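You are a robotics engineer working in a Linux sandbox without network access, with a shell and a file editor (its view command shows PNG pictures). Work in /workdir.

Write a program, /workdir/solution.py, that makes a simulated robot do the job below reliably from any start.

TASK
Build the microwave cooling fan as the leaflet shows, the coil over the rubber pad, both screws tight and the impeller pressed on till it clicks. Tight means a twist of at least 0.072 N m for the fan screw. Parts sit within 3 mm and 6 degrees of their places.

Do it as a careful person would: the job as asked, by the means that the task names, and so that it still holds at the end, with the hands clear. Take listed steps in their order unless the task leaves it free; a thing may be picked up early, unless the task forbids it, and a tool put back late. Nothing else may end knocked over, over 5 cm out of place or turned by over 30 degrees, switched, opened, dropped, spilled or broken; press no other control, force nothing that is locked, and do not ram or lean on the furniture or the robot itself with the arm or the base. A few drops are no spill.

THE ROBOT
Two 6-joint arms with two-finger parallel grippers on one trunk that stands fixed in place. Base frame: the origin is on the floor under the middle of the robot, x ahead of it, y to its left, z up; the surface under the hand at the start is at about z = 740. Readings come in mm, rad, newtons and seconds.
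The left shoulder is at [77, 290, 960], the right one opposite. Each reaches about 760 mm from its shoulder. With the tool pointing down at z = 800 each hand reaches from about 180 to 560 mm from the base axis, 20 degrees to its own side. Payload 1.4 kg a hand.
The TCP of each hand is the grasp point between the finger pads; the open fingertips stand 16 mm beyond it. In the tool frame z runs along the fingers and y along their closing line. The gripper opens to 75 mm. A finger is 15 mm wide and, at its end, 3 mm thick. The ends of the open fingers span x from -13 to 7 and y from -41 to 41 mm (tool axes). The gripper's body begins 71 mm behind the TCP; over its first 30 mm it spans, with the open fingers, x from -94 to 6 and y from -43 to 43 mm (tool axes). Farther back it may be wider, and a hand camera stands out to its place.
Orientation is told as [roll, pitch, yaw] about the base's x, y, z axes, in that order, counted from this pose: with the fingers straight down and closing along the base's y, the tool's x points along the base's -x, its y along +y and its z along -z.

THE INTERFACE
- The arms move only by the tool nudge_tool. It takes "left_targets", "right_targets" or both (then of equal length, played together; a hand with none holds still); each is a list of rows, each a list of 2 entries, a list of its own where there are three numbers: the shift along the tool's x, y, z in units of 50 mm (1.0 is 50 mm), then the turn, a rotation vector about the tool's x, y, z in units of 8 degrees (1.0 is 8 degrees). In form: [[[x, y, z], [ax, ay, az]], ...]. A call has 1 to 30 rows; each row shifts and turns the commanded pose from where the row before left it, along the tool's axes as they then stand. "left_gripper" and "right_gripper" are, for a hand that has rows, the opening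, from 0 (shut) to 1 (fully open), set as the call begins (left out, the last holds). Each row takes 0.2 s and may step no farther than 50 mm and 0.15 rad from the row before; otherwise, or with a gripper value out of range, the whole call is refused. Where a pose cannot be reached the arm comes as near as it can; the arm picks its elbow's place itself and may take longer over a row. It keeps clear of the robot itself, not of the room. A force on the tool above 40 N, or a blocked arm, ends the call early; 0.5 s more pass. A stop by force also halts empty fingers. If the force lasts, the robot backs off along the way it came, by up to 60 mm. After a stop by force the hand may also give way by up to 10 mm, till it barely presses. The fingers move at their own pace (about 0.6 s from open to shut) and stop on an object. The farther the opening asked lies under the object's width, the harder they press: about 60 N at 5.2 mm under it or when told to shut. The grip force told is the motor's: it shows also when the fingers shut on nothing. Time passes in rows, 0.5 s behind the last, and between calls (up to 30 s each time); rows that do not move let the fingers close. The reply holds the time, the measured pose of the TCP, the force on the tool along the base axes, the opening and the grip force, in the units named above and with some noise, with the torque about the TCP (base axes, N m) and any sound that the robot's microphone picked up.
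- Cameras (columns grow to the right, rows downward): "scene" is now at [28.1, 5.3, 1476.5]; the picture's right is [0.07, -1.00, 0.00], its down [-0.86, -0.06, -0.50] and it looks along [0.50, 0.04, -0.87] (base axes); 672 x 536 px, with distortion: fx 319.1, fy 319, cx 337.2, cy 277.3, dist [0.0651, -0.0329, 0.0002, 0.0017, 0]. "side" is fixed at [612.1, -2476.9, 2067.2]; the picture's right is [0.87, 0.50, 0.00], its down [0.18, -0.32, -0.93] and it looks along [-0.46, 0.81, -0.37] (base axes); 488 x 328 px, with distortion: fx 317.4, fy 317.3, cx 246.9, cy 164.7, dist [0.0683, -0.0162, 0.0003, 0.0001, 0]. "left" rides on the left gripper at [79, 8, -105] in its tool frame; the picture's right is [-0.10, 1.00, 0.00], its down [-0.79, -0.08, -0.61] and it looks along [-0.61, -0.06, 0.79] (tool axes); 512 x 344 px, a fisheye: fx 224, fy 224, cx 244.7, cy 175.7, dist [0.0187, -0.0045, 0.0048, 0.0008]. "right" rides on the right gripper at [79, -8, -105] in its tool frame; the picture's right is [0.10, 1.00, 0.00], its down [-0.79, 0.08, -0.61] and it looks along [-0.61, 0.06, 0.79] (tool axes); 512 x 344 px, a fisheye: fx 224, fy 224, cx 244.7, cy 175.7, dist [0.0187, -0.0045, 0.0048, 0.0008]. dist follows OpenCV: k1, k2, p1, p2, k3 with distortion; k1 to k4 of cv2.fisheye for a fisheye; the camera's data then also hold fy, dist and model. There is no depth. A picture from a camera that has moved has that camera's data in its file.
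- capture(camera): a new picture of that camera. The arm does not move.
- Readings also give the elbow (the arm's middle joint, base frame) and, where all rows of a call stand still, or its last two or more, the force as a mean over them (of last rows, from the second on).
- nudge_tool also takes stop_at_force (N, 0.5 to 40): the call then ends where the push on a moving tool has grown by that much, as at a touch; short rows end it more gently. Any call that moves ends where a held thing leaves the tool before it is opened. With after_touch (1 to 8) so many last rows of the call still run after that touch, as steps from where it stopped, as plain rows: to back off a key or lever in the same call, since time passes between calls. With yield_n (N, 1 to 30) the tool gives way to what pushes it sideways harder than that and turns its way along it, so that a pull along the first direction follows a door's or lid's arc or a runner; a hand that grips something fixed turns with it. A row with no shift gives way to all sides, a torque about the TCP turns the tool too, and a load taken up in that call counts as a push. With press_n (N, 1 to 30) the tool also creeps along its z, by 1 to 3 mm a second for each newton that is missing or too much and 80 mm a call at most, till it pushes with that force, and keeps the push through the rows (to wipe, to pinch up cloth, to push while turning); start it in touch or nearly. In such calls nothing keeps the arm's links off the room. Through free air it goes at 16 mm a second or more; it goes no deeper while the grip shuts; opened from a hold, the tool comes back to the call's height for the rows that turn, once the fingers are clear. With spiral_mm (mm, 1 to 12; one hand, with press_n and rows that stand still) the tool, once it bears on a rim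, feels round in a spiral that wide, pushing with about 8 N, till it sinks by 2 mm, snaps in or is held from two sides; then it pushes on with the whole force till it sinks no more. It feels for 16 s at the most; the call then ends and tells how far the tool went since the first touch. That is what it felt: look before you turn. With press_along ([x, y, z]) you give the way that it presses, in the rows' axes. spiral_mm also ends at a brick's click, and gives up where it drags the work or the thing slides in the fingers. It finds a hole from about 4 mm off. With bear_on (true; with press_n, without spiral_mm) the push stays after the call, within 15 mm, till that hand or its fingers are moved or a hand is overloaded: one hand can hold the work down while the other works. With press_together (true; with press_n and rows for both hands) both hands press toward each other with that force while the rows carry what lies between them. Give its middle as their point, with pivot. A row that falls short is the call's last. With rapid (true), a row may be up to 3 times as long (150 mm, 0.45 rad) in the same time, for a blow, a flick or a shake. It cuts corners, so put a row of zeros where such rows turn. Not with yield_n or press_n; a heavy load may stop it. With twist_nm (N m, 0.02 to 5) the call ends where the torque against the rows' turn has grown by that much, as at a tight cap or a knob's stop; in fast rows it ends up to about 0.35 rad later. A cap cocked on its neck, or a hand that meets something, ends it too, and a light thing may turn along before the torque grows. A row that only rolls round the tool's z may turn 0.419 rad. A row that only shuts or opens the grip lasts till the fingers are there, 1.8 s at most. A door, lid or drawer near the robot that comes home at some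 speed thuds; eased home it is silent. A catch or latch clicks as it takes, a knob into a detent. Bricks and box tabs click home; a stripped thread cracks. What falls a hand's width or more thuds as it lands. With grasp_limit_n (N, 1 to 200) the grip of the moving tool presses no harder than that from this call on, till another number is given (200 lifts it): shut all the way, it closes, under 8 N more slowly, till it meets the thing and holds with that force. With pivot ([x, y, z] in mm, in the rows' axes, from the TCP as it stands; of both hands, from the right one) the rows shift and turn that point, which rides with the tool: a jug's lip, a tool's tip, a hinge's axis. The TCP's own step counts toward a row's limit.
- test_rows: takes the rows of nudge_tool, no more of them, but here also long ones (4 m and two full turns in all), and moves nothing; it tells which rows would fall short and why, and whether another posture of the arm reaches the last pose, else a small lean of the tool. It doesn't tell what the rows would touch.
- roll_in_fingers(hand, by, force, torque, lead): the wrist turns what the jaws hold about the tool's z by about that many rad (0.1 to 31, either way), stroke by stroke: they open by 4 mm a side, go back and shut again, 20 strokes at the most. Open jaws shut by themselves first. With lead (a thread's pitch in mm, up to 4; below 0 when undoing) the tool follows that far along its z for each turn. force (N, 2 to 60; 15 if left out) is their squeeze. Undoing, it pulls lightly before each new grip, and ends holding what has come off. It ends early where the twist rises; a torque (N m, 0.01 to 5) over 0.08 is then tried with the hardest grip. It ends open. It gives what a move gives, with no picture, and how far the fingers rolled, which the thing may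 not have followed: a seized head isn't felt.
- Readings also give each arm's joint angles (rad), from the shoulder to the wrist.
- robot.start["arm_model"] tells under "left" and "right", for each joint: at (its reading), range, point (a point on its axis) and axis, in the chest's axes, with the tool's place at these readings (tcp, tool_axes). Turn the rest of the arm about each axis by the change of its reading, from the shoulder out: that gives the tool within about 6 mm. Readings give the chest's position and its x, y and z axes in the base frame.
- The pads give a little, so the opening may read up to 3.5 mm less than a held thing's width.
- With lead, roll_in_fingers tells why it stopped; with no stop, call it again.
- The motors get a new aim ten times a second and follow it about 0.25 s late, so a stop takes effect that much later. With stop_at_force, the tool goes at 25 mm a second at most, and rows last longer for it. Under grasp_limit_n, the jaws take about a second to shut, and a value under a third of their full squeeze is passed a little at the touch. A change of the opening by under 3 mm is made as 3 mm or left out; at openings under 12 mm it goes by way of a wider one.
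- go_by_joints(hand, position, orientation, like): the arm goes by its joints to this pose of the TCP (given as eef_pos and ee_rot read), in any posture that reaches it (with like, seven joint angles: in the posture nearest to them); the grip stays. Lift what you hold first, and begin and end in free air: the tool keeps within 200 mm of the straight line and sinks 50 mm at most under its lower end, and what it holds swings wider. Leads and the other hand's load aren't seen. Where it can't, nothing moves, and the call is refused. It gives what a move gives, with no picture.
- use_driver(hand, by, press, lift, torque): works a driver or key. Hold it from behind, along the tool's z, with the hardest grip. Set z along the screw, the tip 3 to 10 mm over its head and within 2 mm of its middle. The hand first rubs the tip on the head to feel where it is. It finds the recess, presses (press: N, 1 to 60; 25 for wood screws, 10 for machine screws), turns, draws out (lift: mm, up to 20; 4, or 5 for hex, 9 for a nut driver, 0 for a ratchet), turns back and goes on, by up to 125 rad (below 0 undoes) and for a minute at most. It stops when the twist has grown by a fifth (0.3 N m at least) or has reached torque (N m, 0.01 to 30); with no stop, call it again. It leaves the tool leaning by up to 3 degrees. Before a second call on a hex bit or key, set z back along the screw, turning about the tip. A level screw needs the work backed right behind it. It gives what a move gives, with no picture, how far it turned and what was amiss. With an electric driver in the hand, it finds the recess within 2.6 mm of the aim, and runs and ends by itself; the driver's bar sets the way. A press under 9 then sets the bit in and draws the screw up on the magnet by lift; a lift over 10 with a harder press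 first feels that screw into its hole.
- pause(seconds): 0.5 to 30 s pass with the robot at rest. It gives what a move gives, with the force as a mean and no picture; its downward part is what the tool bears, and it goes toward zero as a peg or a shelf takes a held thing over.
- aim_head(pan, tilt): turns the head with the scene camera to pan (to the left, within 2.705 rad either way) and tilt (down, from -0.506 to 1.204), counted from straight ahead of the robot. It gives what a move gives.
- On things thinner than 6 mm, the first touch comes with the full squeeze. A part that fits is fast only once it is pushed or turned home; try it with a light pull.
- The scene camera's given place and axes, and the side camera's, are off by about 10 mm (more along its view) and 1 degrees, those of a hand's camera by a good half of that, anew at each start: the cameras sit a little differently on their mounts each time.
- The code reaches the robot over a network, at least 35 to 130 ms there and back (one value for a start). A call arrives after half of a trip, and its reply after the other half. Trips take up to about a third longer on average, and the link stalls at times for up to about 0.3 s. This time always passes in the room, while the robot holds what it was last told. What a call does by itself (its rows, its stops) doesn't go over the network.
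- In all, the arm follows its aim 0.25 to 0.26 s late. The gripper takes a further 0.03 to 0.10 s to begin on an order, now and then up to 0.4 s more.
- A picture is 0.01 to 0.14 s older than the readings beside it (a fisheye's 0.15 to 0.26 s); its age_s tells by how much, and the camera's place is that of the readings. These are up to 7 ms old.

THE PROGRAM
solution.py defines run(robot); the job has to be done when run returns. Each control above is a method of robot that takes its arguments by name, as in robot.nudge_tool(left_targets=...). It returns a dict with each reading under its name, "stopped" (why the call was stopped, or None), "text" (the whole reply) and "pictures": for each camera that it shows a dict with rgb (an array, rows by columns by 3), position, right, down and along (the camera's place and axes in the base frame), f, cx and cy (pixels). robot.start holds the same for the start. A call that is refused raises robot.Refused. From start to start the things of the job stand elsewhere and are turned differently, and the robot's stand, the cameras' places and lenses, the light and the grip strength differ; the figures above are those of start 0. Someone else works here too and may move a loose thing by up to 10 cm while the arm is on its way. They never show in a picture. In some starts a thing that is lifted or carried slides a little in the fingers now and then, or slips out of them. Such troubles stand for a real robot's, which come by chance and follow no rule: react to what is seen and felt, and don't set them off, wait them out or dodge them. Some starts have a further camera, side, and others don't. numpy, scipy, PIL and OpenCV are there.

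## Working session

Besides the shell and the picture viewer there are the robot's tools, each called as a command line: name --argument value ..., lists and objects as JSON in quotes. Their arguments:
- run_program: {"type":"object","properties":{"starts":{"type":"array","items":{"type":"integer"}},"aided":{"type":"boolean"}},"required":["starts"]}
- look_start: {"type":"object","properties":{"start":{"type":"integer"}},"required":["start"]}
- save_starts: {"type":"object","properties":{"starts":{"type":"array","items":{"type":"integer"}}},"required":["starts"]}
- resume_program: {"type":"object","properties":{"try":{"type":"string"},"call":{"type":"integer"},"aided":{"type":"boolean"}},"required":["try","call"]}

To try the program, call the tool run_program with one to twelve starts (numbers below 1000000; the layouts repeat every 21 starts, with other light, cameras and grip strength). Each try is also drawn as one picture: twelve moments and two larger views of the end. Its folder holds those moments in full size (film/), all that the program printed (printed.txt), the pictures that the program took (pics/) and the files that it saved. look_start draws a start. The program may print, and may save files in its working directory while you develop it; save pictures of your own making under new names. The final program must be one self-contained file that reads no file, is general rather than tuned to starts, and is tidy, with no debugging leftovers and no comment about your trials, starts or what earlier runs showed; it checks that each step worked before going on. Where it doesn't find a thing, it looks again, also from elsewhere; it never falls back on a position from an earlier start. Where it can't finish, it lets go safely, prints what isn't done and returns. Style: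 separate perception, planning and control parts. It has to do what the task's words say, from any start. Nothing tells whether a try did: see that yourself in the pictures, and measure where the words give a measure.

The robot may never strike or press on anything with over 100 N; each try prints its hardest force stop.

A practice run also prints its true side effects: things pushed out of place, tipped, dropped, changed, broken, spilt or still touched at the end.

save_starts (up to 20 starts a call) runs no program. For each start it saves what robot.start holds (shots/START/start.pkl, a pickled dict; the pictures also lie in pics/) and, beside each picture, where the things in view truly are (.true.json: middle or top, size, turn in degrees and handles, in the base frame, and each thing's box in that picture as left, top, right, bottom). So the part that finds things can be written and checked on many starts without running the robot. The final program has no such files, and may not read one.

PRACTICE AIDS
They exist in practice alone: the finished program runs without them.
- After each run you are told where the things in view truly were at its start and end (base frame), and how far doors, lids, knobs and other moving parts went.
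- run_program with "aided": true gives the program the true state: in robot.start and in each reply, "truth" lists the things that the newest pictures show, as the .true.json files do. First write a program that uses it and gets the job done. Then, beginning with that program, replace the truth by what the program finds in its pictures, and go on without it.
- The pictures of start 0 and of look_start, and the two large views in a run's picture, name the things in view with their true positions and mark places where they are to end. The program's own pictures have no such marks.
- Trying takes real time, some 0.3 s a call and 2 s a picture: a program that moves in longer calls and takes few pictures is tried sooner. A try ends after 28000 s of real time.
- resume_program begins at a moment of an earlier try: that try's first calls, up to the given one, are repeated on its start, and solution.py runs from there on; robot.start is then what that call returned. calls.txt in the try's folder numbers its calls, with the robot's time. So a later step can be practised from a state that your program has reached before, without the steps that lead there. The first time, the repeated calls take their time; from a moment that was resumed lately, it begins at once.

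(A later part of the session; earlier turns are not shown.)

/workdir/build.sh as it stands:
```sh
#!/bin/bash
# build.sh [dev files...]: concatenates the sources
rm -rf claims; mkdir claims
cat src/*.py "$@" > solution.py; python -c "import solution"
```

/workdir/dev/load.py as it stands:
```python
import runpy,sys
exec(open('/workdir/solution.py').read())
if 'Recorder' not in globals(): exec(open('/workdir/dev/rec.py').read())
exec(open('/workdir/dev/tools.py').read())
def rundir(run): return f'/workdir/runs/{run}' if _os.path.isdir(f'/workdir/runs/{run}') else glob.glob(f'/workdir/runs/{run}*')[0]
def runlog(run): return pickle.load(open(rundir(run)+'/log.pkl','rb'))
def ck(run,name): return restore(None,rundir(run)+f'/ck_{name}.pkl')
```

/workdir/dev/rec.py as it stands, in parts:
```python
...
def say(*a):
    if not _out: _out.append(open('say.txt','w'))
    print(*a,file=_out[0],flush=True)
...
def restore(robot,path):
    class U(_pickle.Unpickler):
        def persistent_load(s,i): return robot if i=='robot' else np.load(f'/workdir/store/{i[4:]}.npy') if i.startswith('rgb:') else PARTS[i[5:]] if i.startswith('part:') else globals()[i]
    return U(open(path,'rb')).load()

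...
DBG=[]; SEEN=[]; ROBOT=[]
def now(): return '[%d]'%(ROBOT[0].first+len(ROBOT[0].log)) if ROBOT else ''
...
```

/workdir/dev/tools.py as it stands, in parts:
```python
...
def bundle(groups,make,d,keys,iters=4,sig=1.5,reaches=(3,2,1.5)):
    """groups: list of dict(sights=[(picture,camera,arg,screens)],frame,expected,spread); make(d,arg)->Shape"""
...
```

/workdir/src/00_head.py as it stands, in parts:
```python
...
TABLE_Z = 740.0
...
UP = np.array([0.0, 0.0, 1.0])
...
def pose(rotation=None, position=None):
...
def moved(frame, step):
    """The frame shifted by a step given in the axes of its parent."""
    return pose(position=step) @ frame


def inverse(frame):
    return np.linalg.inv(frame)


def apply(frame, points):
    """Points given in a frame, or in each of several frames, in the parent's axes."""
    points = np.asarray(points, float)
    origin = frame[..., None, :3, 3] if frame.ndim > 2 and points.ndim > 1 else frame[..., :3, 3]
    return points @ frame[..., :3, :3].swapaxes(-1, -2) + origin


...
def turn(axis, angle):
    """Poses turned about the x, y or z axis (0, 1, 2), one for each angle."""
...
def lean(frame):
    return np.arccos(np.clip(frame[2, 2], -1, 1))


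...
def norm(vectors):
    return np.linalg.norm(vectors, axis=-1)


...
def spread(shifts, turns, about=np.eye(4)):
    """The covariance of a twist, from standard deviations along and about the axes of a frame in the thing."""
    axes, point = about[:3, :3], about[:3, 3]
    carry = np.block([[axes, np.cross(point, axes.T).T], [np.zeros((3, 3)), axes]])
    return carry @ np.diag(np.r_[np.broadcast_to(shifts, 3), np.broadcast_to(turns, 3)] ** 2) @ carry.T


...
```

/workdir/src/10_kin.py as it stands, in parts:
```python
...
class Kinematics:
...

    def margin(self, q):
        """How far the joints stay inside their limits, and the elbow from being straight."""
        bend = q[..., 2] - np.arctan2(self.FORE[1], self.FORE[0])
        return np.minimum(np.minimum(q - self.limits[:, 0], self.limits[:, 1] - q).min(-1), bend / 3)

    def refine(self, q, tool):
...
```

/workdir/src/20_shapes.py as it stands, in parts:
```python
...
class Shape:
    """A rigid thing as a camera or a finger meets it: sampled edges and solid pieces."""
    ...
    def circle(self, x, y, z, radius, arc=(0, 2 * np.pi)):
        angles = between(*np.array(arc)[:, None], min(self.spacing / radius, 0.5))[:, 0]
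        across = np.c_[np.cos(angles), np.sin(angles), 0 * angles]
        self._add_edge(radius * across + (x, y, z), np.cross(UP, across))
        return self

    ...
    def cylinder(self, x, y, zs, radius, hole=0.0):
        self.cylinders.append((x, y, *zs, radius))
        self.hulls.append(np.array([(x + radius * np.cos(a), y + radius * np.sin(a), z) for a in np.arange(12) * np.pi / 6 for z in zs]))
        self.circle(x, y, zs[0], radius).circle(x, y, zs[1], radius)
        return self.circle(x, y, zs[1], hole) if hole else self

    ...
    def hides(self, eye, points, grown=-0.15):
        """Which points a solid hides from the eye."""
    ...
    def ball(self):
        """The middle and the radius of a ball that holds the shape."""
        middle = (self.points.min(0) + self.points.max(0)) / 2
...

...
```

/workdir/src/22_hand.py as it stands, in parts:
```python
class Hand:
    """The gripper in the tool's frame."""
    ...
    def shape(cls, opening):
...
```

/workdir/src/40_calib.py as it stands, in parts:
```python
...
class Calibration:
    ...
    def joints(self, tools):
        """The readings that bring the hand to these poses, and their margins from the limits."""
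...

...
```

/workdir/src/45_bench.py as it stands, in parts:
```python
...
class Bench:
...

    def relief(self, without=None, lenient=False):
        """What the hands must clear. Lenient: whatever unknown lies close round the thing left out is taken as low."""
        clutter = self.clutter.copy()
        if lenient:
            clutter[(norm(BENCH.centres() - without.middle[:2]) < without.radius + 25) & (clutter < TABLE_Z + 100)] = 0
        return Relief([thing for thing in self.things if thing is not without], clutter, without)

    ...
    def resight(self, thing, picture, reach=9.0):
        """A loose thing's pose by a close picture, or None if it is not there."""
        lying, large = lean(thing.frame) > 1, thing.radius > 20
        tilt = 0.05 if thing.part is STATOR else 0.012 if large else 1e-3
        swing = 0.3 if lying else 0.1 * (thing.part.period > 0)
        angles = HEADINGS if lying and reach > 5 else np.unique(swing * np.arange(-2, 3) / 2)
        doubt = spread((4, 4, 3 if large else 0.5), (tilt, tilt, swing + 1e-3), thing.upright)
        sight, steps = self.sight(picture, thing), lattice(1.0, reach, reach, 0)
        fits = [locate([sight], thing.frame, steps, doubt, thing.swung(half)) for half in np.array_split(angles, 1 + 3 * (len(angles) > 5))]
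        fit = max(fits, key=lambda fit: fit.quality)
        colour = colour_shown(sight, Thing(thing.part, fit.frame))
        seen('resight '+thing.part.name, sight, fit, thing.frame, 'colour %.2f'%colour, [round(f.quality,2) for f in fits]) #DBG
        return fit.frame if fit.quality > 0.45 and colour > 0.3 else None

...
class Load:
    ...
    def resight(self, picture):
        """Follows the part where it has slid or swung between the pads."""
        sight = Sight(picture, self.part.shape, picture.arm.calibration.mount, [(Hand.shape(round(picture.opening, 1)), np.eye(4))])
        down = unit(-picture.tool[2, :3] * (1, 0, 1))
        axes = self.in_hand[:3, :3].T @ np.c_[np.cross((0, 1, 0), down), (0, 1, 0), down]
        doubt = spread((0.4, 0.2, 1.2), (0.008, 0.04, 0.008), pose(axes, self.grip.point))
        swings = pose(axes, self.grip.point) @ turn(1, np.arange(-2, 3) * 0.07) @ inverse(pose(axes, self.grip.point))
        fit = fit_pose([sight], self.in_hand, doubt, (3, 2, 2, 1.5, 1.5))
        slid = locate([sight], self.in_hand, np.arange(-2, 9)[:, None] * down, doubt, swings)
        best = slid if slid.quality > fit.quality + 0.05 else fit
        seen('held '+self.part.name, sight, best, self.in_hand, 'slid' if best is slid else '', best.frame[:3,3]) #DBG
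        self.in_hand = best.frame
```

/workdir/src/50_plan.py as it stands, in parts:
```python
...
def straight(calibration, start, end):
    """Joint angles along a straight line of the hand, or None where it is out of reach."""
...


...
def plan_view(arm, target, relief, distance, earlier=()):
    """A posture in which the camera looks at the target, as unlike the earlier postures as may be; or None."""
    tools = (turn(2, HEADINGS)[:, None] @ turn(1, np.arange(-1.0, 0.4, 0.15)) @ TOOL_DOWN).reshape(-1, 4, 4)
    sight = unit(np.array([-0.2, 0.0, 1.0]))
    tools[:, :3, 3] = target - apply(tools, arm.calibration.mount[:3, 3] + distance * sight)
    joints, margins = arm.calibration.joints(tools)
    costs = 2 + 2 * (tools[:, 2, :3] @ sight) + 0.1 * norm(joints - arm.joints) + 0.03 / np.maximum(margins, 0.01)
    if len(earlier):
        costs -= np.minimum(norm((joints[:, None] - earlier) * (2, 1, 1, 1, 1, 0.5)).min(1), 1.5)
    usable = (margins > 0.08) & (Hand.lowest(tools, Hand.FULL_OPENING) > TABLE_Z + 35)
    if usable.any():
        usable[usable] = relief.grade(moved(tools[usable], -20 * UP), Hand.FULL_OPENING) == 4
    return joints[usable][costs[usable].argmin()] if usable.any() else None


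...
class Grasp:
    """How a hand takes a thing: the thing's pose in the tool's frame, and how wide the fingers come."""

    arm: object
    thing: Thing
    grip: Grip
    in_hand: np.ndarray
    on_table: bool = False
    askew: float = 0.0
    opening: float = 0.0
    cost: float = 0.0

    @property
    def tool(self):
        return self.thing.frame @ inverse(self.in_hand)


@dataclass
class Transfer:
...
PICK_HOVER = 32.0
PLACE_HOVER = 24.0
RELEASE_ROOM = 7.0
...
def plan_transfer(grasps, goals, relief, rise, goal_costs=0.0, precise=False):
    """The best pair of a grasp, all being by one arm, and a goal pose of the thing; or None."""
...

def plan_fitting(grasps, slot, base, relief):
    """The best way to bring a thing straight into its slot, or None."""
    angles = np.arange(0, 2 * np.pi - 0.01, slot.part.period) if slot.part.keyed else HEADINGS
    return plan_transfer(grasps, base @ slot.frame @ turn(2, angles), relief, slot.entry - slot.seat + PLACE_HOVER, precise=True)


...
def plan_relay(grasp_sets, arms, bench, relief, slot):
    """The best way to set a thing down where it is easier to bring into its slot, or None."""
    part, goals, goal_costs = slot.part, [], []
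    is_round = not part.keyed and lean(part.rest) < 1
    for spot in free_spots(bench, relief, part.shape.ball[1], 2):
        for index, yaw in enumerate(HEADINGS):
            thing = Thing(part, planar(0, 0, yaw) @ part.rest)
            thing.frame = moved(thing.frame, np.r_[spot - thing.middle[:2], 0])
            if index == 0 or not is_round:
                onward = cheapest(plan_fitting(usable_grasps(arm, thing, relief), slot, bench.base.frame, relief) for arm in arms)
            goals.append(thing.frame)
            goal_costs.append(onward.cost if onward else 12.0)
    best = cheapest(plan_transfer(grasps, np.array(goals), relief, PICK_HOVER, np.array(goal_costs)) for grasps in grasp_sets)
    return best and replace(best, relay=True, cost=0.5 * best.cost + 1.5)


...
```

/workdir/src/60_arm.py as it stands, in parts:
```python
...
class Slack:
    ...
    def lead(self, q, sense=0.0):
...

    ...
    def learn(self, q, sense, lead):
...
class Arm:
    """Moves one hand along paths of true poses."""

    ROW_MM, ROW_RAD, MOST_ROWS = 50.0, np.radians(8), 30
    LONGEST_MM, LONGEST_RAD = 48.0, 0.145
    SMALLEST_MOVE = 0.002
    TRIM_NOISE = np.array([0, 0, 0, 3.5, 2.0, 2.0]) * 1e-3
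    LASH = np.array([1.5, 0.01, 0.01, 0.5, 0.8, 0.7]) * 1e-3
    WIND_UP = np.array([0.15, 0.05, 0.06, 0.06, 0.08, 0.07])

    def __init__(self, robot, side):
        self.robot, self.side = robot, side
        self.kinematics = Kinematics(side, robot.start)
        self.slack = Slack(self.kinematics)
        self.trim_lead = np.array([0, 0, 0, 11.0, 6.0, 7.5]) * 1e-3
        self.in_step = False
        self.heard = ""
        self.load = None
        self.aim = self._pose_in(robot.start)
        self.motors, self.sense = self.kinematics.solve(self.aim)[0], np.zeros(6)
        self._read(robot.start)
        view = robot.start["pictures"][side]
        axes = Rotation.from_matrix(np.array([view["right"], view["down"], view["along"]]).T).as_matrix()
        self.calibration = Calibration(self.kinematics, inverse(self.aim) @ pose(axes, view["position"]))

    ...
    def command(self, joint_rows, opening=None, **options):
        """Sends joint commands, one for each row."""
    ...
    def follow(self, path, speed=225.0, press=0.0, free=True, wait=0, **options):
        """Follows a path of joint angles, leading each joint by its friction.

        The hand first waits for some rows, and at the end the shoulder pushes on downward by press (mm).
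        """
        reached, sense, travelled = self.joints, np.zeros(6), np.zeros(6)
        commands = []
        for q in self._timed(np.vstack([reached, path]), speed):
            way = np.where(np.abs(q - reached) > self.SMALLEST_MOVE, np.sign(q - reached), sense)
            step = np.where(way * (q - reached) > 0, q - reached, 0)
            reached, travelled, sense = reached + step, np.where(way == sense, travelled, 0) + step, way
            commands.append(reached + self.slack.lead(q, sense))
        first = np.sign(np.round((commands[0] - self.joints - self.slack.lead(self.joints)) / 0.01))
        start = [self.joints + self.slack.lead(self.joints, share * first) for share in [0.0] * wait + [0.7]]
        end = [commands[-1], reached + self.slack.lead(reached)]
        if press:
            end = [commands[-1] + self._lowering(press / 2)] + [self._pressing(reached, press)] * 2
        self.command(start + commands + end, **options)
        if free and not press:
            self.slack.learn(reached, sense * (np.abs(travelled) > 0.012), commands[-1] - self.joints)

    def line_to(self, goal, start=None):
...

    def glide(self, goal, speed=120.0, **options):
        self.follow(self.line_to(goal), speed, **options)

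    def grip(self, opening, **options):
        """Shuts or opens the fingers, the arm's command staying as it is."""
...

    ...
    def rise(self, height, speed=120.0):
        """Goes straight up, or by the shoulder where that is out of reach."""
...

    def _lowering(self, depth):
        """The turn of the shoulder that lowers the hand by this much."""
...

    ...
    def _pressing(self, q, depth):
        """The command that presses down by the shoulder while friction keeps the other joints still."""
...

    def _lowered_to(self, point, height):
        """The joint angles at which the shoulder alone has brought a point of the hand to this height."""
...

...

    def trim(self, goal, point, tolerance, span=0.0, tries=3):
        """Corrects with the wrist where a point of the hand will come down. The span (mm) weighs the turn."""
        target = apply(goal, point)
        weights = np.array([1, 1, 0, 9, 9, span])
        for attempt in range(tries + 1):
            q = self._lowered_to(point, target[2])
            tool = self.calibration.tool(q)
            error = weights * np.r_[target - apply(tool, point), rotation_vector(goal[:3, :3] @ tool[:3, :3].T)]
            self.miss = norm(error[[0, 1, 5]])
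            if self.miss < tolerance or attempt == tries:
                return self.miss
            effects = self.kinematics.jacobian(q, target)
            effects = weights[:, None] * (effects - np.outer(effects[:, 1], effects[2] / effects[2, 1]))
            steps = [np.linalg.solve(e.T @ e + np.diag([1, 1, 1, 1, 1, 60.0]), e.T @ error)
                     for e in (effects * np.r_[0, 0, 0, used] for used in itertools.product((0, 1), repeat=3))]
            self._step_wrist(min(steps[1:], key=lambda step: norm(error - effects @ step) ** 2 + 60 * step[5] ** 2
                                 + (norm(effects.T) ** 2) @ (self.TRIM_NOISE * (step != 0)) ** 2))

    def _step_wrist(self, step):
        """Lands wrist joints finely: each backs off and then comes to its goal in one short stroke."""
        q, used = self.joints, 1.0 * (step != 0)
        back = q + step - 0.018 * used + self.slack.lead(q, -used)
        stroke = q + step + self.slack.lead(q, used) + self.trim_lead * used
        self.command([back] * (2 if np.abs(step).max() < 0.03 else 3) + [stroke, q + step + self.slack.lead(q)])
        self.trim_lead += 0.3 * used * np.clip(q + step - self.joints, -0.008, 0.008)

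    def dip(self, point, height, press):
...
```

```bash
cd /workdir; cat > /tmp/ed1.py <<'EOF'
import re
def sub(path, old, new, count=1):
    s=open(path).read()
    assert s.count(old)>=1, (path, old[:60])
    assert count!=1 or s.count(old)==1, ('many', path, old[:60])
    open(path,'w').write(s.replace(old,new))
EOF
cp /tmp/ed1.py dev/ed.py
cat > /tmp/e.py <<'EOF'
exec(open('/workdir/dev/ed.py').read())
A='src/60_arm.py'
sub(A,'''        end = [commands[-1], reached + self.slack.lead(reached)]
        if press:
            end = [commands[-1] + self._lowering(press / 2)] + [self._pressing(reached, press)] * 2
        self.command(start + commands + end, **options)
        if free and not press:
            self.slack.learn(reached, sense * (np.abs(travelled) > 0.012), commands[-1] - self.joints)
''','''        end = [commands[-1], commands[-1], reached + self.slack.lead(reached)]
        if press:
            end = [commands[-1], commands[-1] + self._lowering(press / 2)] + [self._pressing(reached, press)] * 2
        self.command(start + commands + end, **options)
        if free and not press and self.kinematics.bend(reached) > 0.45:
            self.slack.learn(reached, sense * (np.abs(travelled) > 0.012), commands[-1] - self.joints)
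''')
sub(A,'''    def glide(self, goal, speed=120.0, **options):
        self.follow(self.line_to(goal), speed, **options)
''','''    def glide(self, *goals, speed=120.0, **options):
        """Goes in straight lines through these poses."""
        self.follow(np.vstack([self.line_to(goal, start) for start, goal in zip((None, *goals), goals)]), speed, **options)

    def land(self, *goals, speed=80.0, tolerance=3.5):
        """Glides, and comes anew from a little higher while it ends too far off."""
        for _ in range(3):
            self.glide(*goals, speed=speed)
            error = apply(self.tool, Hand.PAD) - apply(goals[-1], Hand.PAD)
            say('     land', now(), error) #DBG
            if norm(error) < tolerance:
                return
            self.rise(10 - min(error[2], 5))
            goals, tolerance = [moved(goals[-1], -0.5 * np.clip(error, -4, 4))], tolerance + 1.5
''')
sub(A,'''    def trim(self, goal, point, tolerance, span=0.0, tries=3):
        """Corrects with the wrist where a point of the hand will come down. The span (mm) weighs the turn."""
        target = apply(goal, point)
''','''    def trim(self, goal, point, tolerance, span=0.0, tries=3, level=False):
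        """Corrects with the wrist where a point of the hand will come down, or where it is if it stays level.

        The span (mm) weighs the hand's turn. Returns how far (mm) it still misses.
        """
        target = apply(goal, point)
''')
sub(A,'''            q = self._lowered_to(point, target[2])
''','''            q = self.joints if level else self._lowered_to(point, target[2])
''')
sub(A,'''            self.miss = norm(error[[0, 1, 5]])
            if self.miss < tolerance or attempt == tries:
                return self.miss
''','''            miss = norm(error[[0, 1, 5]])
            if miss < tolerance * (1 + 0.25 * attempt) or attempt == tries:
                return miss
''')
sub(A,'''            effects = weights[:, None] * (effects - np.outer(effects[:, 1], effects[2] / effects[2, 1]))
''','''            effects = weights[:, None] * (effects - (not level) * np.outer(effects[:, 1], effects[2] / effects[2, 1]))
''')
sub(A,'''        self.command([back] * (2 if np.abs(step).max() < 0.03 else 3) + [stroke, q + step + self.slack.lead(q)])
        self.trim_lead += 0.3 * used * np.clip(q + step - self.joints, -0.008, 0.008)
''','''        self.command([back] * (2 if np.abs(step).max() < 0.03 else 3) + [stroke] * 3 + [q + step + self.slack.lead(q)])
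        say('     wrist', now(), self.side, (step*1e3).round()[3:], 'short', ((q+step-self.joints)*used*1e3).round(1)[3:], 'lead', ((self.trim_lead+self.slack.lead(q,used))*1e3).round()[3:]) #DBG
        self.trims += used
        self.trim_lead += used * np.clip(q + step - self.joints, -0.012, 0.012) / np.clip(self.trims + 0.5, 1, 4)
''')
sub(A,'''        self.trim_lead = np.array([0, 0, 0, 11.0, 6.0, 7.5]) * 1e-3
''','''        self.trim_lead, self.trims = np.array([0, 0, 0, 2.5, -1.3, -5.0]) * 1e-3, np.zeros(6)
''')
sub(A,"TRIM_NOISE = np.array([0, 0, 0, 3.5, 2.0, 2.0]) * 1e-3","TRIM_NOISE = np.array([0, 0, 0, 4.0, 1.8, 3.0]) * 1e-3")
sub(A,'"""Lands wrist joints finely: each backs off and then comes to its goal in one short stroke."""','"""Lands wrist joints finely: each backs off, and then comes to its goal from the same side as ever."""')
K='src/10_kin.py'
sub(K,'''    def margin(self, q):
        """How far the joints stay inside their limits, and the elbow from being straight."""
        bend = q[..., 2] - np.arctan2(self.FORE[1], self.FORE[0])
        return np.minimum(np.minimum(q - self.limits[:, 0], self.limits[:, 1] - q).min(-1), bend / 3)
''','''    def bend(self, q):
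        """How far the elbow is from being straight."""
        return q[..., 2] - np.arctan2(self.FORE[1], self.FORE[0])

    def margin(self, q):
        """How far the joints stay inside their limits, and the elbow from being straight."""
        return np.minimum(np.minimum(q - self.limits[:, 0], self.limits[:, 1] - q).min(-1), self.bend(q) / 3)
''')
P='src/50_plan.py'
sub(P,'''    joints, margins = arm.calibration.joints(tools)
    margins = np.minimum(margins, arm.calibration.joints(moved(tools, rise * UP))[1])
    tilt = np.arccos(np.clip(-tools[..., 2, 2], -1, 1))
    return np.where(margins > 0.025, 0.04 / np.maximum(margins, 0.025) + tilt ** 2, np.inf), joints
''','''    joints, margins = arm.calibration.joints(tools)
    above, margins_above = arm.calibration.joints(moved(tools, rise * UP))
    margins = np.minimum(margins, margins_above)
    tilt = np.arccos(np.clip(-tools[..., 2, 2], -1, 1))
    stretch = np.maximum(1 - np.minimum(arm.kinematics.bend(joints), arm.kinematics.bend(above)) / 0.7, 0)
    return np.where(margins > 0.025, 0.04 / np.maximum(margins, 0.025) + tilt ** 2 + 1.5 * stretch ** 2, np.inf), joints
''')
sub(P,'''def plan_fitting(grasps, slot, base, relief):
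''','''def plan_fitting(grasps, slot, bench, relief):
''')
sub(P,"    return plan_transfer(grasps, base @ slot.frame @ turn(2, angles), relief, slot.entry - slot.seat + PLACE_HOVER, precise=True)",
"    rise = bench.top + PLACE_HOVER - slot.seat\n    return plan_transfer(grasps, bench.base.frame @ slot.frame @ turn(2, angles), relief, rise, precise=True)")
sub(P,"slot, bench.base.frame, relief)","slot, bench, relief)",2)
sub(P,"PLACE_HOVER = 24.0","PLACE_HOVER = 20.0")
B='src/45_bench.py'
sub(B,'''    def relief(self, without''','''    @property
    def top(self):
        """How high the assembly stands over the table."""
        return max(apply(thing.frame, thing.part.shape.points)[:, 2].max() for thing in self.assembly) - TABLE_Z

    def relief(self, without''')
sub(B,'''        doubt = spread((0.4, 0.2, 1.2), (0.008, 0.04, 0.008), pose(axes, self.grip.point))
        swings = pose(axes, self.grip.point) @ turn(1, np.arange(-2, 3) * 0.07) @ inverse(pose(axes, self.grip.point))
''','''        swing = 0.008 if self.part.grips[0].axis is None and self.part.shape.ball[1] < 11 and lean(self.part.rest) < 1 else 0.04
        doubt = spread((0.4, 0.2, 1.2), (0.008, swing, 0.008), pose(axes, self.grip.point))
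        swings = pose(axes, self.grip.point) @ turn(1, np.arange(-2, 3) * 1.7 * swing) @ inverse(pose(axes, self.grip.point))
''')
sub(B,"return fit.frame if fit.quality > 0.45 and colour > 0.3 else None","return fit.frame if fit.quality > 0.45 and colour > 0.2 else None")
EOF
python /tmp/e.py; grep -n "glide(" src/*.py | cut -c1-150
```

```text
src/60_arm.py:166:    def glide(self, *goals, speed=120.0, **options):
src/60_arm.py:173:            self.glide(*goals, speed=speed)
src/80_handle.py:26:        arm.glide(moved(grasp.tool, 1.0 * grasp.on_table * UP), speed=80, press=9.0 * grasp.on_table)
src/80_handle.py:62:    arm.glide(moved(frame @ inverse(load.in_hand), 1.0 * UP), speed=60, press=6.0)
src/80_handle.py:115:            arm.glide(arm.hover_for(self.tool_for(self.bench.entry(slot)), self.GAP), speed=60)
src/80_handle.py:136:        arm.glide(self.tool_for(slot.frame[:3, 3] + UP), speed=50, press=7.0)
```

```bash
cd /workdir; grep -h "built\|held" runs/018_start5/say.txt | cut -c1-130 | tail -42; ls runs/018_start5 runs/018_start5/film
```

```text
    [156] held flat bridge q0.50 n110 d [0.  0.1 0.2] [0 5 0]  [ 1.29 -0.03 18.97]
    [160] built flat bridge q0.75 n126 d [-0.4 -0.1 -0.1] [ 0  0 15] colour 0.97
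    [171] held spacer q0.59 n46 d [-0.  -0.1 -2.2] [0 9 0] slid [ 0.93 -0.06 14.42]
    [173] held spacer q0.54 n46 d [-0.  -0.  -0.1] [ 0 12  0]  [ 0.92 -0.1  14.29]
    [178] held spacer q0.45 n46 d [-0.   0.  -0.2] [0 0 0]  [ 0.87 -0.07 14.13]
    [184] held spacer q0.53 n46 d [0.  0.  0.1] [0 4 0]  [ 0.89 -0.07 14.23]
    [188] built spacer q0.56 n49 d [ 0.1 -0.   0. ] [0 0 0] colour 0.43
    [198] held spacer q0.40 n43 d [ 0.3 -0.  -1.7] [  0 129   0] slid [ 2.47 -0.04 16.04]
    [200] held spacer q0.45 n45 d [-0.3  0.  -0.5] [  0 -14   0]  [ 2.22  0.   15.56]
    [205] held spacer q0.56 n46 d [0.8 0.  0.2] [  0 136   0] slid [ 3.05  0.03 15.78]
    [213] held spacer q0.35 n45 d [-0.2 -0.  -0.3] [ 0 -8  0]  [ 2.86  0.01 15.44]
    [217] built spacer q0.69 n41 d [-0.2 -0.   0.1] [0 0 0] colour 0.36
    [232] held rotor q0.61 n112 d [-0.4 -0.1  0.2] [ 1 -7  0]  [ 1.01 -0.05 66.68]
    [232] built flat bridge q0.62 n44 d [ 0.1 -0.2 -0. ] [0 0 7] colour 0.74
    [234] held rotor q0.64 n112 d [-0.1 -0.   0.2] [ 0 -2  0]  [ 0.87 -0.07 66.86]
    [234] built flat bridge q0.58 n40 d [-0.1 -0.1 -0. ] [0 0 4] colour 0.73
    [240] held rotor q0.62 n115 d [ 0.6 -0.1 -0. ] [ 1 13  0]  [ 1.51 -0.12 66.82]
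    [240] built flat bridge q0.76 n35 d [-0.  -0.1 -0. ] [0 0 2] colour 0.69
    [243] held rotor q0.62 n112 d [-0.6 -0.1  0.3] [ 0 -9  0]  [ 0.96 -0.18 67.1 ]
    [243] built flat bridge q0.51 n40 d [-0. -0. -0.] [0 0 2] colour 0.66
    [249] held rotor q0.59 n113 d [ 0.9 -0.2 -0.3] [ 2 16  0]  [ 1.89 -0.34 66.82]
    [249] built flat bridge q0.78 n38 d [-0. -0. -0.] [ 0  0 -4] colour 0.73
    [252] held rotor q0.60 n114 d [-0.4  0.1  0.4] [-1 -6  0]  [ 1.54 -0.27 67.25]
    [252] built flat bridge q0.76 n49 d [0.1 0.  0. ] [ 0  0 -7] colour 0.70
    [258] held rotor q0.60 n114 d [ 0.9 -0.1 -0.4] [ 1 17  0]  [ 2.46 -0.33 66.88]
    [258] built flat bridge q0.63 n38 d [ 0.  0. -0.] [ 0  0 -5] colour 0.69
    [261] held rotor q0.57 n116 d [ 0.8 -0.1 -0.3] [ 2 14  0]  [ 3.25 -0.44 66.58]
    [261] built flat bridge q0.78 n47 d [-0. -0. -0.] [ 0  0 -6] colour 0.71
    [267] held rotor q0.59 n116 d [-0.  0.  0.] [ 0 -1  0]  [ 3.23 -0.42 66.59]
    [267] built flat bridge q0.75 n37 d [ 0.1 -0.  -0. ] [0 0 0] colour 0.74
    [270] held rotor q0.59 n116 d [ 0.1  0.1 -0.1] [-1  2  0]  [ 3.31 -0.32 66.46]
    [270] built flat bridge q0.59 n45 d [ 0.1 -0.   0. ] [0 0 1] colour 0.70
    [276] held rotor q0.61 n114 d [ 0.   0.1 -0. ] [-2  0  0]  [ 3.32 -0.19 66.42]
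    [276] built flat bridge q0.49 n37 d [ 0. -0. -0.] [ 0  0 -4] colour 0.66
    [279] held rotor q0.60 n116 d [ 0.4  0.  -0.1] [0 6 0]  [ 3.67 -0.17 66.32]
    [279] built flat bridge q0.67 n51 d [ 0.1 -0.   0. ] [ 0  0 -3] colour 0.74
    [285] held rotor q0.61 n116 d [ 0.5 -0.  -0.1] [0 9 0]  [ 4.18 -0.19 66.21]
    [285] built flat bridge q0.70 n41 d [-0.   0.1 -0. ] [ 0  0 -4] colour 0.69
    [288] held rotor q0.58 n116 d [ 0.1  0.1 -0. ] [-1  2  0]  [ 4.29 -0.1  66.2 ]
    [288] built flat bridge q0.70 n43 d [-0. -0. -0.] [0 0 0] colour 0.59
    [294] held rotor q0.57 n117 d [ 0.3 -0.1 -0.3] [2 5 0]  [ 4.56 -0.2  65.87]
    [294] built flat bridge q0.63 n47 d [-0.1  0.1 -0. ] [ 0  0 -3] colour 0.63
runs/018_start5:
calls.txt
ck_0.pkl
ck_1.pkl
ck_2.pkl
ck_3.pkl
ck_4.pkl
ck_5.pkl
ck_end.pkl
ck_glance.pkl
film
film.png
log.pkl
pics
printed.txt
say.txt
seen
solution.py

runs/018_start5/film:
00_0s.png
01_27s.png
02_45s.png
03_76s.png
04_107s.png
05_147s.png
06_181s.png
07_228s.png
08_290s.png
09_367s.png
10_432s.png
11_517s.png
```

```bash
cd /workdir; cat mont.py | head -20; cat dev/tools.py | cut -c1-220; ls runs/018_start5/seen | grep jpg | tr '\n' ' ' | cut -c1-1500
```

```text
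import sys,cv2,numpy as np
# usage: mont.py out scale cols rot files...
def mont(out,files,scale=1,cols=2,rot=False,crop=None):
    ims=[]
    for f in files:
        im=cv2.imread(f) if isinstance(f,str) else f
        if crop: im=im[crop[1]:crop[3],crop[0]:crop[2]]
        if rot: im=im[::-1,::-1]
        im=cv2.resize(im,None,fx=scale,fy=scale,interpolation=cv2.INTER_CUBIC)
        if isinstance(f,str): cv2.putText(im,f.split('/')[-1],(5,18),0,.6,(0,0,255),2)
        ims.append(im)
    h=max(i.shape[0] for i in ims);w=max(i.shape[1] for i in ims)
    ims=[cv2.copyMakeBorder(i,0,h-i.shape[0],0,w-i.shape[1],0) for i in ims]
    while len(ims)%cols: ims.append(ims[0]*0)
    cv2.imwrite(out,np.vstack([np.hstack(ims[i:i+cols]) for i in range(0,len(ims),cols)]))
if __name__=='__main__': mont(sys.argv[1],sys.argv[5:],float(sys.argv[2]),int(sys.argv[3]),int(sys.argv[4]))
import pickle,glob,sys,time
from types import SimpleNamespace as NS
from mont import mont
np.set_printoptions(precision=2,suppress=True,linewidth=170)
def draw(items,scale=4,pad=12,size=None,gamma=.7,flip=True):
    """items: (sight, frame)"""
    pts=[s.edges(M)[1:] for s,M in items]; rgb=items[0][0].picture.rgb
    A=np.vstack([p for p,_ in pts]+[np.empty((0,2))])
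    if not len(A): A=np.array([[0,0],[512,344]])
    lo=np.maximum(A.min(0)-pad,0).astype(int); hi=np.minimum(A.max(0)+pad,[512,344]).astype(int)
    if size: scale=size/(hi-lo).max()
    im=cv2.resize((255*(rgb[lo[1]:hi[1],lo[0]:hi[0],::-1]/255.)**gamma).astype(np.uint8),None,fx=scale,fy=scale,interpolation=cv2.INTER_CUBIC)
    for (px,n),col in zip(pts,[(0,255,0),(255,0,255),(255,255,0),(0,0,255)]*9):
        for p,m in zip((px-lo+.5)*scale-.5,n):
            t=np.array([m[1],-m[0]])*1.5; cv2.line(im,tuple(np.rint((p-t)*8).astype(int)),tuple(np.rint((p+t)*8).astype(int)),col,1,cv2.LINE_AA,3)
    return np.ascontiguousarray(im[::-1,::-1]) if flip else im
def bundle(groups,make,d,keys,iters=4,sig=1.5,reaches=(3,2,1.5)):
    """groups: list of dict(sights=[(picture,camera,arg,screens)],frame,expected,spread); make(d,arg)->Shape"""
    d0=dict(d)
    for it in range(iters):
        H=np.eye(len(keys))/sig**2; b=-np.array([d[k]-d0[k] for k in keys])/sig**2; Q=[]; cache={}
        def shapes(arg):
            if arg not in cache: cache[arg]=[make(d,arg)]+[make({**d,k:d[k]+1e-4},arg) for k in keys]
            return cache[arg]
        for g in groups:
            S=[Sight(p,shapes(a)[0],c,sc) for p,c,a,sc in g['sights']]; f=fit_pose(S,g['frame'],g['spread'],reaches,g['expected']); g['frame']=M=f.frame; g['fit']=f; g['S']=S; Q.append(f.quality)
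            AA=[];BB=[];rr=[];ww=[]
            for s,(p,c,a,sc) in zip(S,g['sights']):
                T=inverse(c)@M; eye=inverse(T)[:3,3]; P,px,n=s.edges(M)
                if not len(P): continue
                allp=s.shape.edges(eye)[0]; idx=norm(allp[None]-P[:,None]).argmin(1)
                A=[]
                for x in shapes(a)[1:]:
                    e=x.edges(eye)[0]; A.append(((p.project(apply(T,e[idx]))-px)*n).sum(1)/1e-4 if len(e)==len(allp) else np.zeros(len(idx)))
                B,r,w=s.linearised(M,2); AA.append(np.array(A).T);BB.append(B);rr.append(r);ww.append(w/(1+(r/.7)**2)*2)
            if not AA: continue
            A,B,r,w=map(np.concatenate,(AA,BB,rr,ww)); Pr=np.diag(1/np.array(g['spread'],float)**2); dr=to_twist(inverse(g['expected'])@M)
            Hb=np.linalg.inv(B.T@(B*w[:,None])+Pr); C=A.T@(B*w[:,None])
            H+=A.T@(A*w[:,None])-C@Hb@C.T; b+=A.T@(w*r)-C@Hb@(B.T@(w*r)-Pr@dr)
        for k,dx in zip(keys,np.linalg.solve(H,b)): d[k]+=dx
    sd=np.sqrt(np.diag(np.linalg.inv(H)))
    print('quality %.2f'%np.mean(Q),' '.join('%s=%.2f(%.2f)'%(k,d[k],s) for k,s in zip(keys,sd)))
    return d
0071_001.jpg 0073_002.jpg 0079_003.jpg 0079_004.jpg 0081_005.jpg 0081_006.jpg 0087_007.jpg 0087_008.jpg 0089_009.jpg 0089_010.jpg 0093_011.jpg 0093_012.jpg 0096_013.jpg 0098_014.jpg 0103_015.jpg 0103_016.jpg 0105_017.jpg 0105_018.jpg 0111_019.jpg 0111_020.jpg 0114_021.jpg 0114_022.jpg 0120_023.jpg 0120_024.jpg 0128_025.jpg 0128_026.jpg 0132_027.jpg 0132_028.jpg 0135_029.jpg 0137_030.jpg 0140_031.jpg 0143_032.jpg 0147_033.jpg 0147_034.jpg 0149_035.jpg 0149_036.jpg 0154_037.jpg 0154_038.jpg 0156_039.jpg 0156_040.jpg 0160_041.jpg 0160_042.jpg 0162_043.jpg 0164_044.jpg 0167_045.jpg 0171_046.jpg 0171_047.jpg 0173_048.jpg 0173_049.jpg 0178_050.jpg 0178_051.jpg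 0184_052.jpg 0184_053.jpg 0188_054.jpg 0188_055.jpg 0191_056.jpg 0193_057.jpg 0198_058.jpg 0198_059.jpg 0200_060.jpg 0200_061.jpg 0205_062.jpg 0205_063.jpg 0213_064.jpg 0213_065.jpg 0217_066.jpg 0217_067.jpg 0220_068.jpg 0222_069.jpg 0225_070.jpg 0228_071.jpg 0232_072.jpg 0232_073.jpg 0232_074.jpg 0234_075.jpg 0234_076.jpg 0234_077.jpg 0240_078.jpg 0240_079.jpg 0240_080.jpg 0243_081.jpg 0243_082.jpg 0243_083.jpg 0249_084.jpg 0249_085.jpg 0249_086.jpg 0252_087.jpg 0252_088.jpg 0252_089.jpg 0258_090.jpg 0258_091.jpg 0258_092.jpg 0261_093.jpg 0261_094.jpg 0261_095.jpg 0267_096.jpg 0267_097.jpg 0267_098.jpg 0270_099.jpg 0270_100.jpg 0270_101.jpg 0276_102.jpg 0276_103.jpg 0276_104.jpg 0279_105.jpg 0279_106.jpg 0279_107.jpg 0285_108.jpg 0285_109.jpg 0285_110.jpg 0288_111.jpg 0288_112.jpg 0288_113.jpg 0294_114.jpg 0294_115.jpg 0294_
```

```bash
cd /workdir; S=runs/018_start5/seen; rm -f v/m.png; python mont.py v/m.png 1 5 0 $S/0079_003.jpg $S/0081_005.jpg $S/0167_045.jpg $S/0171_046.jpg $S/0173_048.jpg $S/0193_057.jpg $S/0198_058.jpg $S/0200_060.jpg $S/0205_062.jpg $S/0217_067.jpg
```

```text
(no output)
```

View /workdir/v/m.png

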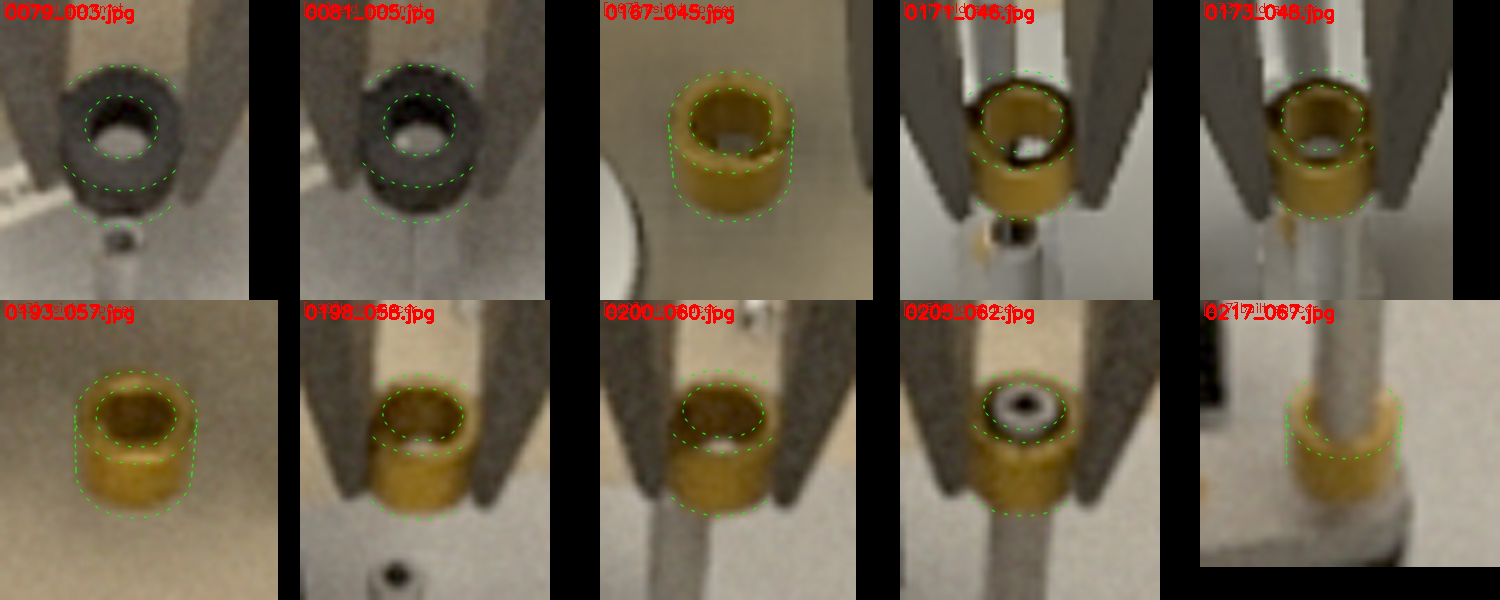

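```bash
cd /workdir; ./build.sh dev/rec.py; cat > dev/d2.py <<'EOF'
exec(open('/workdir/dev/load.py').read())
def ring(d,arg):
    s=Shape(1.5); s.cylinders.append((0,0,d['c'],10-d['c'],d['R'])); s.circle(0,0,10,d['rt']).circle(0,0,0,d['rb']).circle(0,0,10,d['h']); 
    return s
class RS(Shape):
    pass
def ring(d,arg):
    s=Shape(1.5); s.cylinders.append((0,0,0,10,d['R'])); s.circle(0,0,10,d['rt']).circle(0,0,0,d['rb']).circle(0,0,10,d['h'])
    s.hides=lambda eye,p,grown=-.15: Shape(1).cylinder(0,0,(0,10),min(d['rt'],d['rb'])).hides(eye,p,grown)
    return s
for name,R in (('spacer',6.9),('grommet',9.)):
  for kind in ('resight','held'):
    groups=[]
    for f in sorted(glob.glob('runs/018_start*/seen/*.pkl')):
        tag,s,fit,before=restore(None,f)
        if tag==kind+' '+name and lean(fit.frame) <4:
            groups.append(dict(sights=[(s.picture,s.camera,0,s.screens)],frame=fit.frame,expected=fit.frame,spread=(1,1,.5,.01,.01,.01)))
    print(name,kind,len(groups)); bundle(groups,ring,dict(R=R,rt=R-.5,rb=R-.3,h=4.5),['R','rt','rb','h'],iters=6,sig=.7,reaches=(2,1.5,1.5))
EOF
python dev/d2.py
```

```text
spacer resight 5Traceback (most recent call last):
    m, n = a.shape[-2:]
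    ^^^^
ValueError: not enough values to unpack (expected 2, got 1)

During handling of the above exception, another exception occurred:

Traceback (most recent call last):
  File "/workdir/dev/d2.py", line 18, in <module>
    print(name,kind,len(groups)); bundle(groups,ring,dict(R=R,rt=R-.5,rb=R-.3,h=4.5),['R','rt','rb','h'],iters=6,sig=.7,reaches=(2,1.5,1.5))
                                  ~~~~~~^^^^^^^^^^^^^^^^^^^^^^^^^^^^^^^^^^^^^^^^^^^^^^^^^^^^^^^^^^^^^^^^^^^^^^^^^^^^^^^^^^^^^^^^^^^^^^^^^^^^
  File "<string>", line 26, in bundle
  File "<string>", line 807, in fit_pose
numpy.linalg.LinAlgError: 1-dimensional array given. Array must be at least two-dimensional
```

```bash
cd /workdir; sed -i "s/f=fit_pose(S,g\['frame'\],g\['spread'\],reaches/f=fit_pose(S,g['frame'],np.diag(np.array(g['spread'],float)**2),reaches/" dev/tools.py; python dev/d2.py 2>&1 | tail; python - <<'EOF'
import json
t=json.load(open('/workdir/shots/5/pics/000_scene.true.json')) if False else None
import glob
f=sorted(glob.glob('/workdir/shots/5/**/*.true.json',recursive=True))[1]
d=json.load(open(f)); d=d['things'] if isinstance(d,dict) else d
seen=set()
for f in glob.glob('/workdir/shots/[0-9]/**/*.true.json',recursive=True):
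    d=json.load(open(f)); d=d['things'] if isinstance(d,dict) else d
    for t in d:
        if t['name'] not in seen: seen.add(t['name']); print({k:v for k,v in t.items() if k not in('box','centre','yaw')})
EOF
```

```text
spacer resight 5
quality 0.71 R=6.64(0.07) rt=6.86(0.05) rb=6.31(0.08) h=4.47(0.06)
spacer held 8
quality 0.59 R=6.90(0.70) rt=6.24(0.06) rb=6.38(0.09) h=4.72(0.06)
grommet resight 7
quality 0.78 R=8.93(0.05) rt=8.91(0.04) rb=8.63(0.06) h=4.39(0.06)
grommet held 16
quality 0.59 R=9.00(0.70) rt=8.81(0.04) rb=8.20(0.05) h=4.29(0.04)
{'name': 'fan base', 'size': [140.0, 115.0, 72.0], 'tilt': 0, 'foot_top_z': [740.0, 812.0]}
{'name': 'rubber grommet', 'size': [18.0, 18.0, 10.0], 'tilt': 0, 'foot_top_z': [740.0, 750.0]}
{'name': 'brass spacer', 'size': [14.0, 14.0, 10.0], 'tilt': 0, 'foot_top_z': [740.0, 750.0]}
{'name': 'flat bearing bridge', 'size': [61.0, 18.0, 8.0], 'tilt': 0, 'foot_top_z': [740.0, 748.0]}
{'name': 'fan rotor', 'size': [27.0, 27.0, 82.0], 'tilt': 0, 'foot_top_z': [740.0, 821.0]}
{'name': 'fan stator', 'size': [59.0, 69.0, 30.0], 'tilt': 5, 'foot_top_z': [739.0, 777.0]}
{'name': 'blue bearing bridge', 'size': [61.0, 18.0, 12.0], 'tilt': 0, 'foot_top_z': [740.0, 752.0]}
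{'name': 'fan impeller', 'size': [97.0, 97.0, 26.0], 'tilt': 0, 'foot_top_z': [740.0, 766.0]}
{'name': 'fan screw', 'size': [9.0, 9.0, 18.0], 'tilt': 79, 'foot_top_z': [737.0, 750.0]}
{'name': 'fan screw block', 'size': [70.0, 32.0, 16.0], 'tilt': 0, 'foot_top_z': [740.0, 756.0]}
{'name': 'green screwdriver', 'size': [204.0, 34.0, 31.0], 'tilt': 0, 'foot_top_z': [740.0, 771.0], 'handles': [[373.0, -426.0, 755.0]]}
{'name': 'stator rest', 'size': [72.0, 76.0, 11.0], 'tilt': 0, 'foot_top_z': [740.0, 751.0]}
{'name': 'rotor block', 'size': [48.0, 48.0, 19.0], 'tilt': 0, 'foot_top_z': [740.0, 759.0]}
{'name': 'thrust collar', 'size': [14.0, 14.0, 10.0], 'tilt': 0, 'foot_top_z': [740.0, 750.0]}
{'name': 'leaflet', 'size': [420.0, 193.0, 265.0], 'tilt': 0, 'foot_top_z': [740.0, 1005.0]}
```

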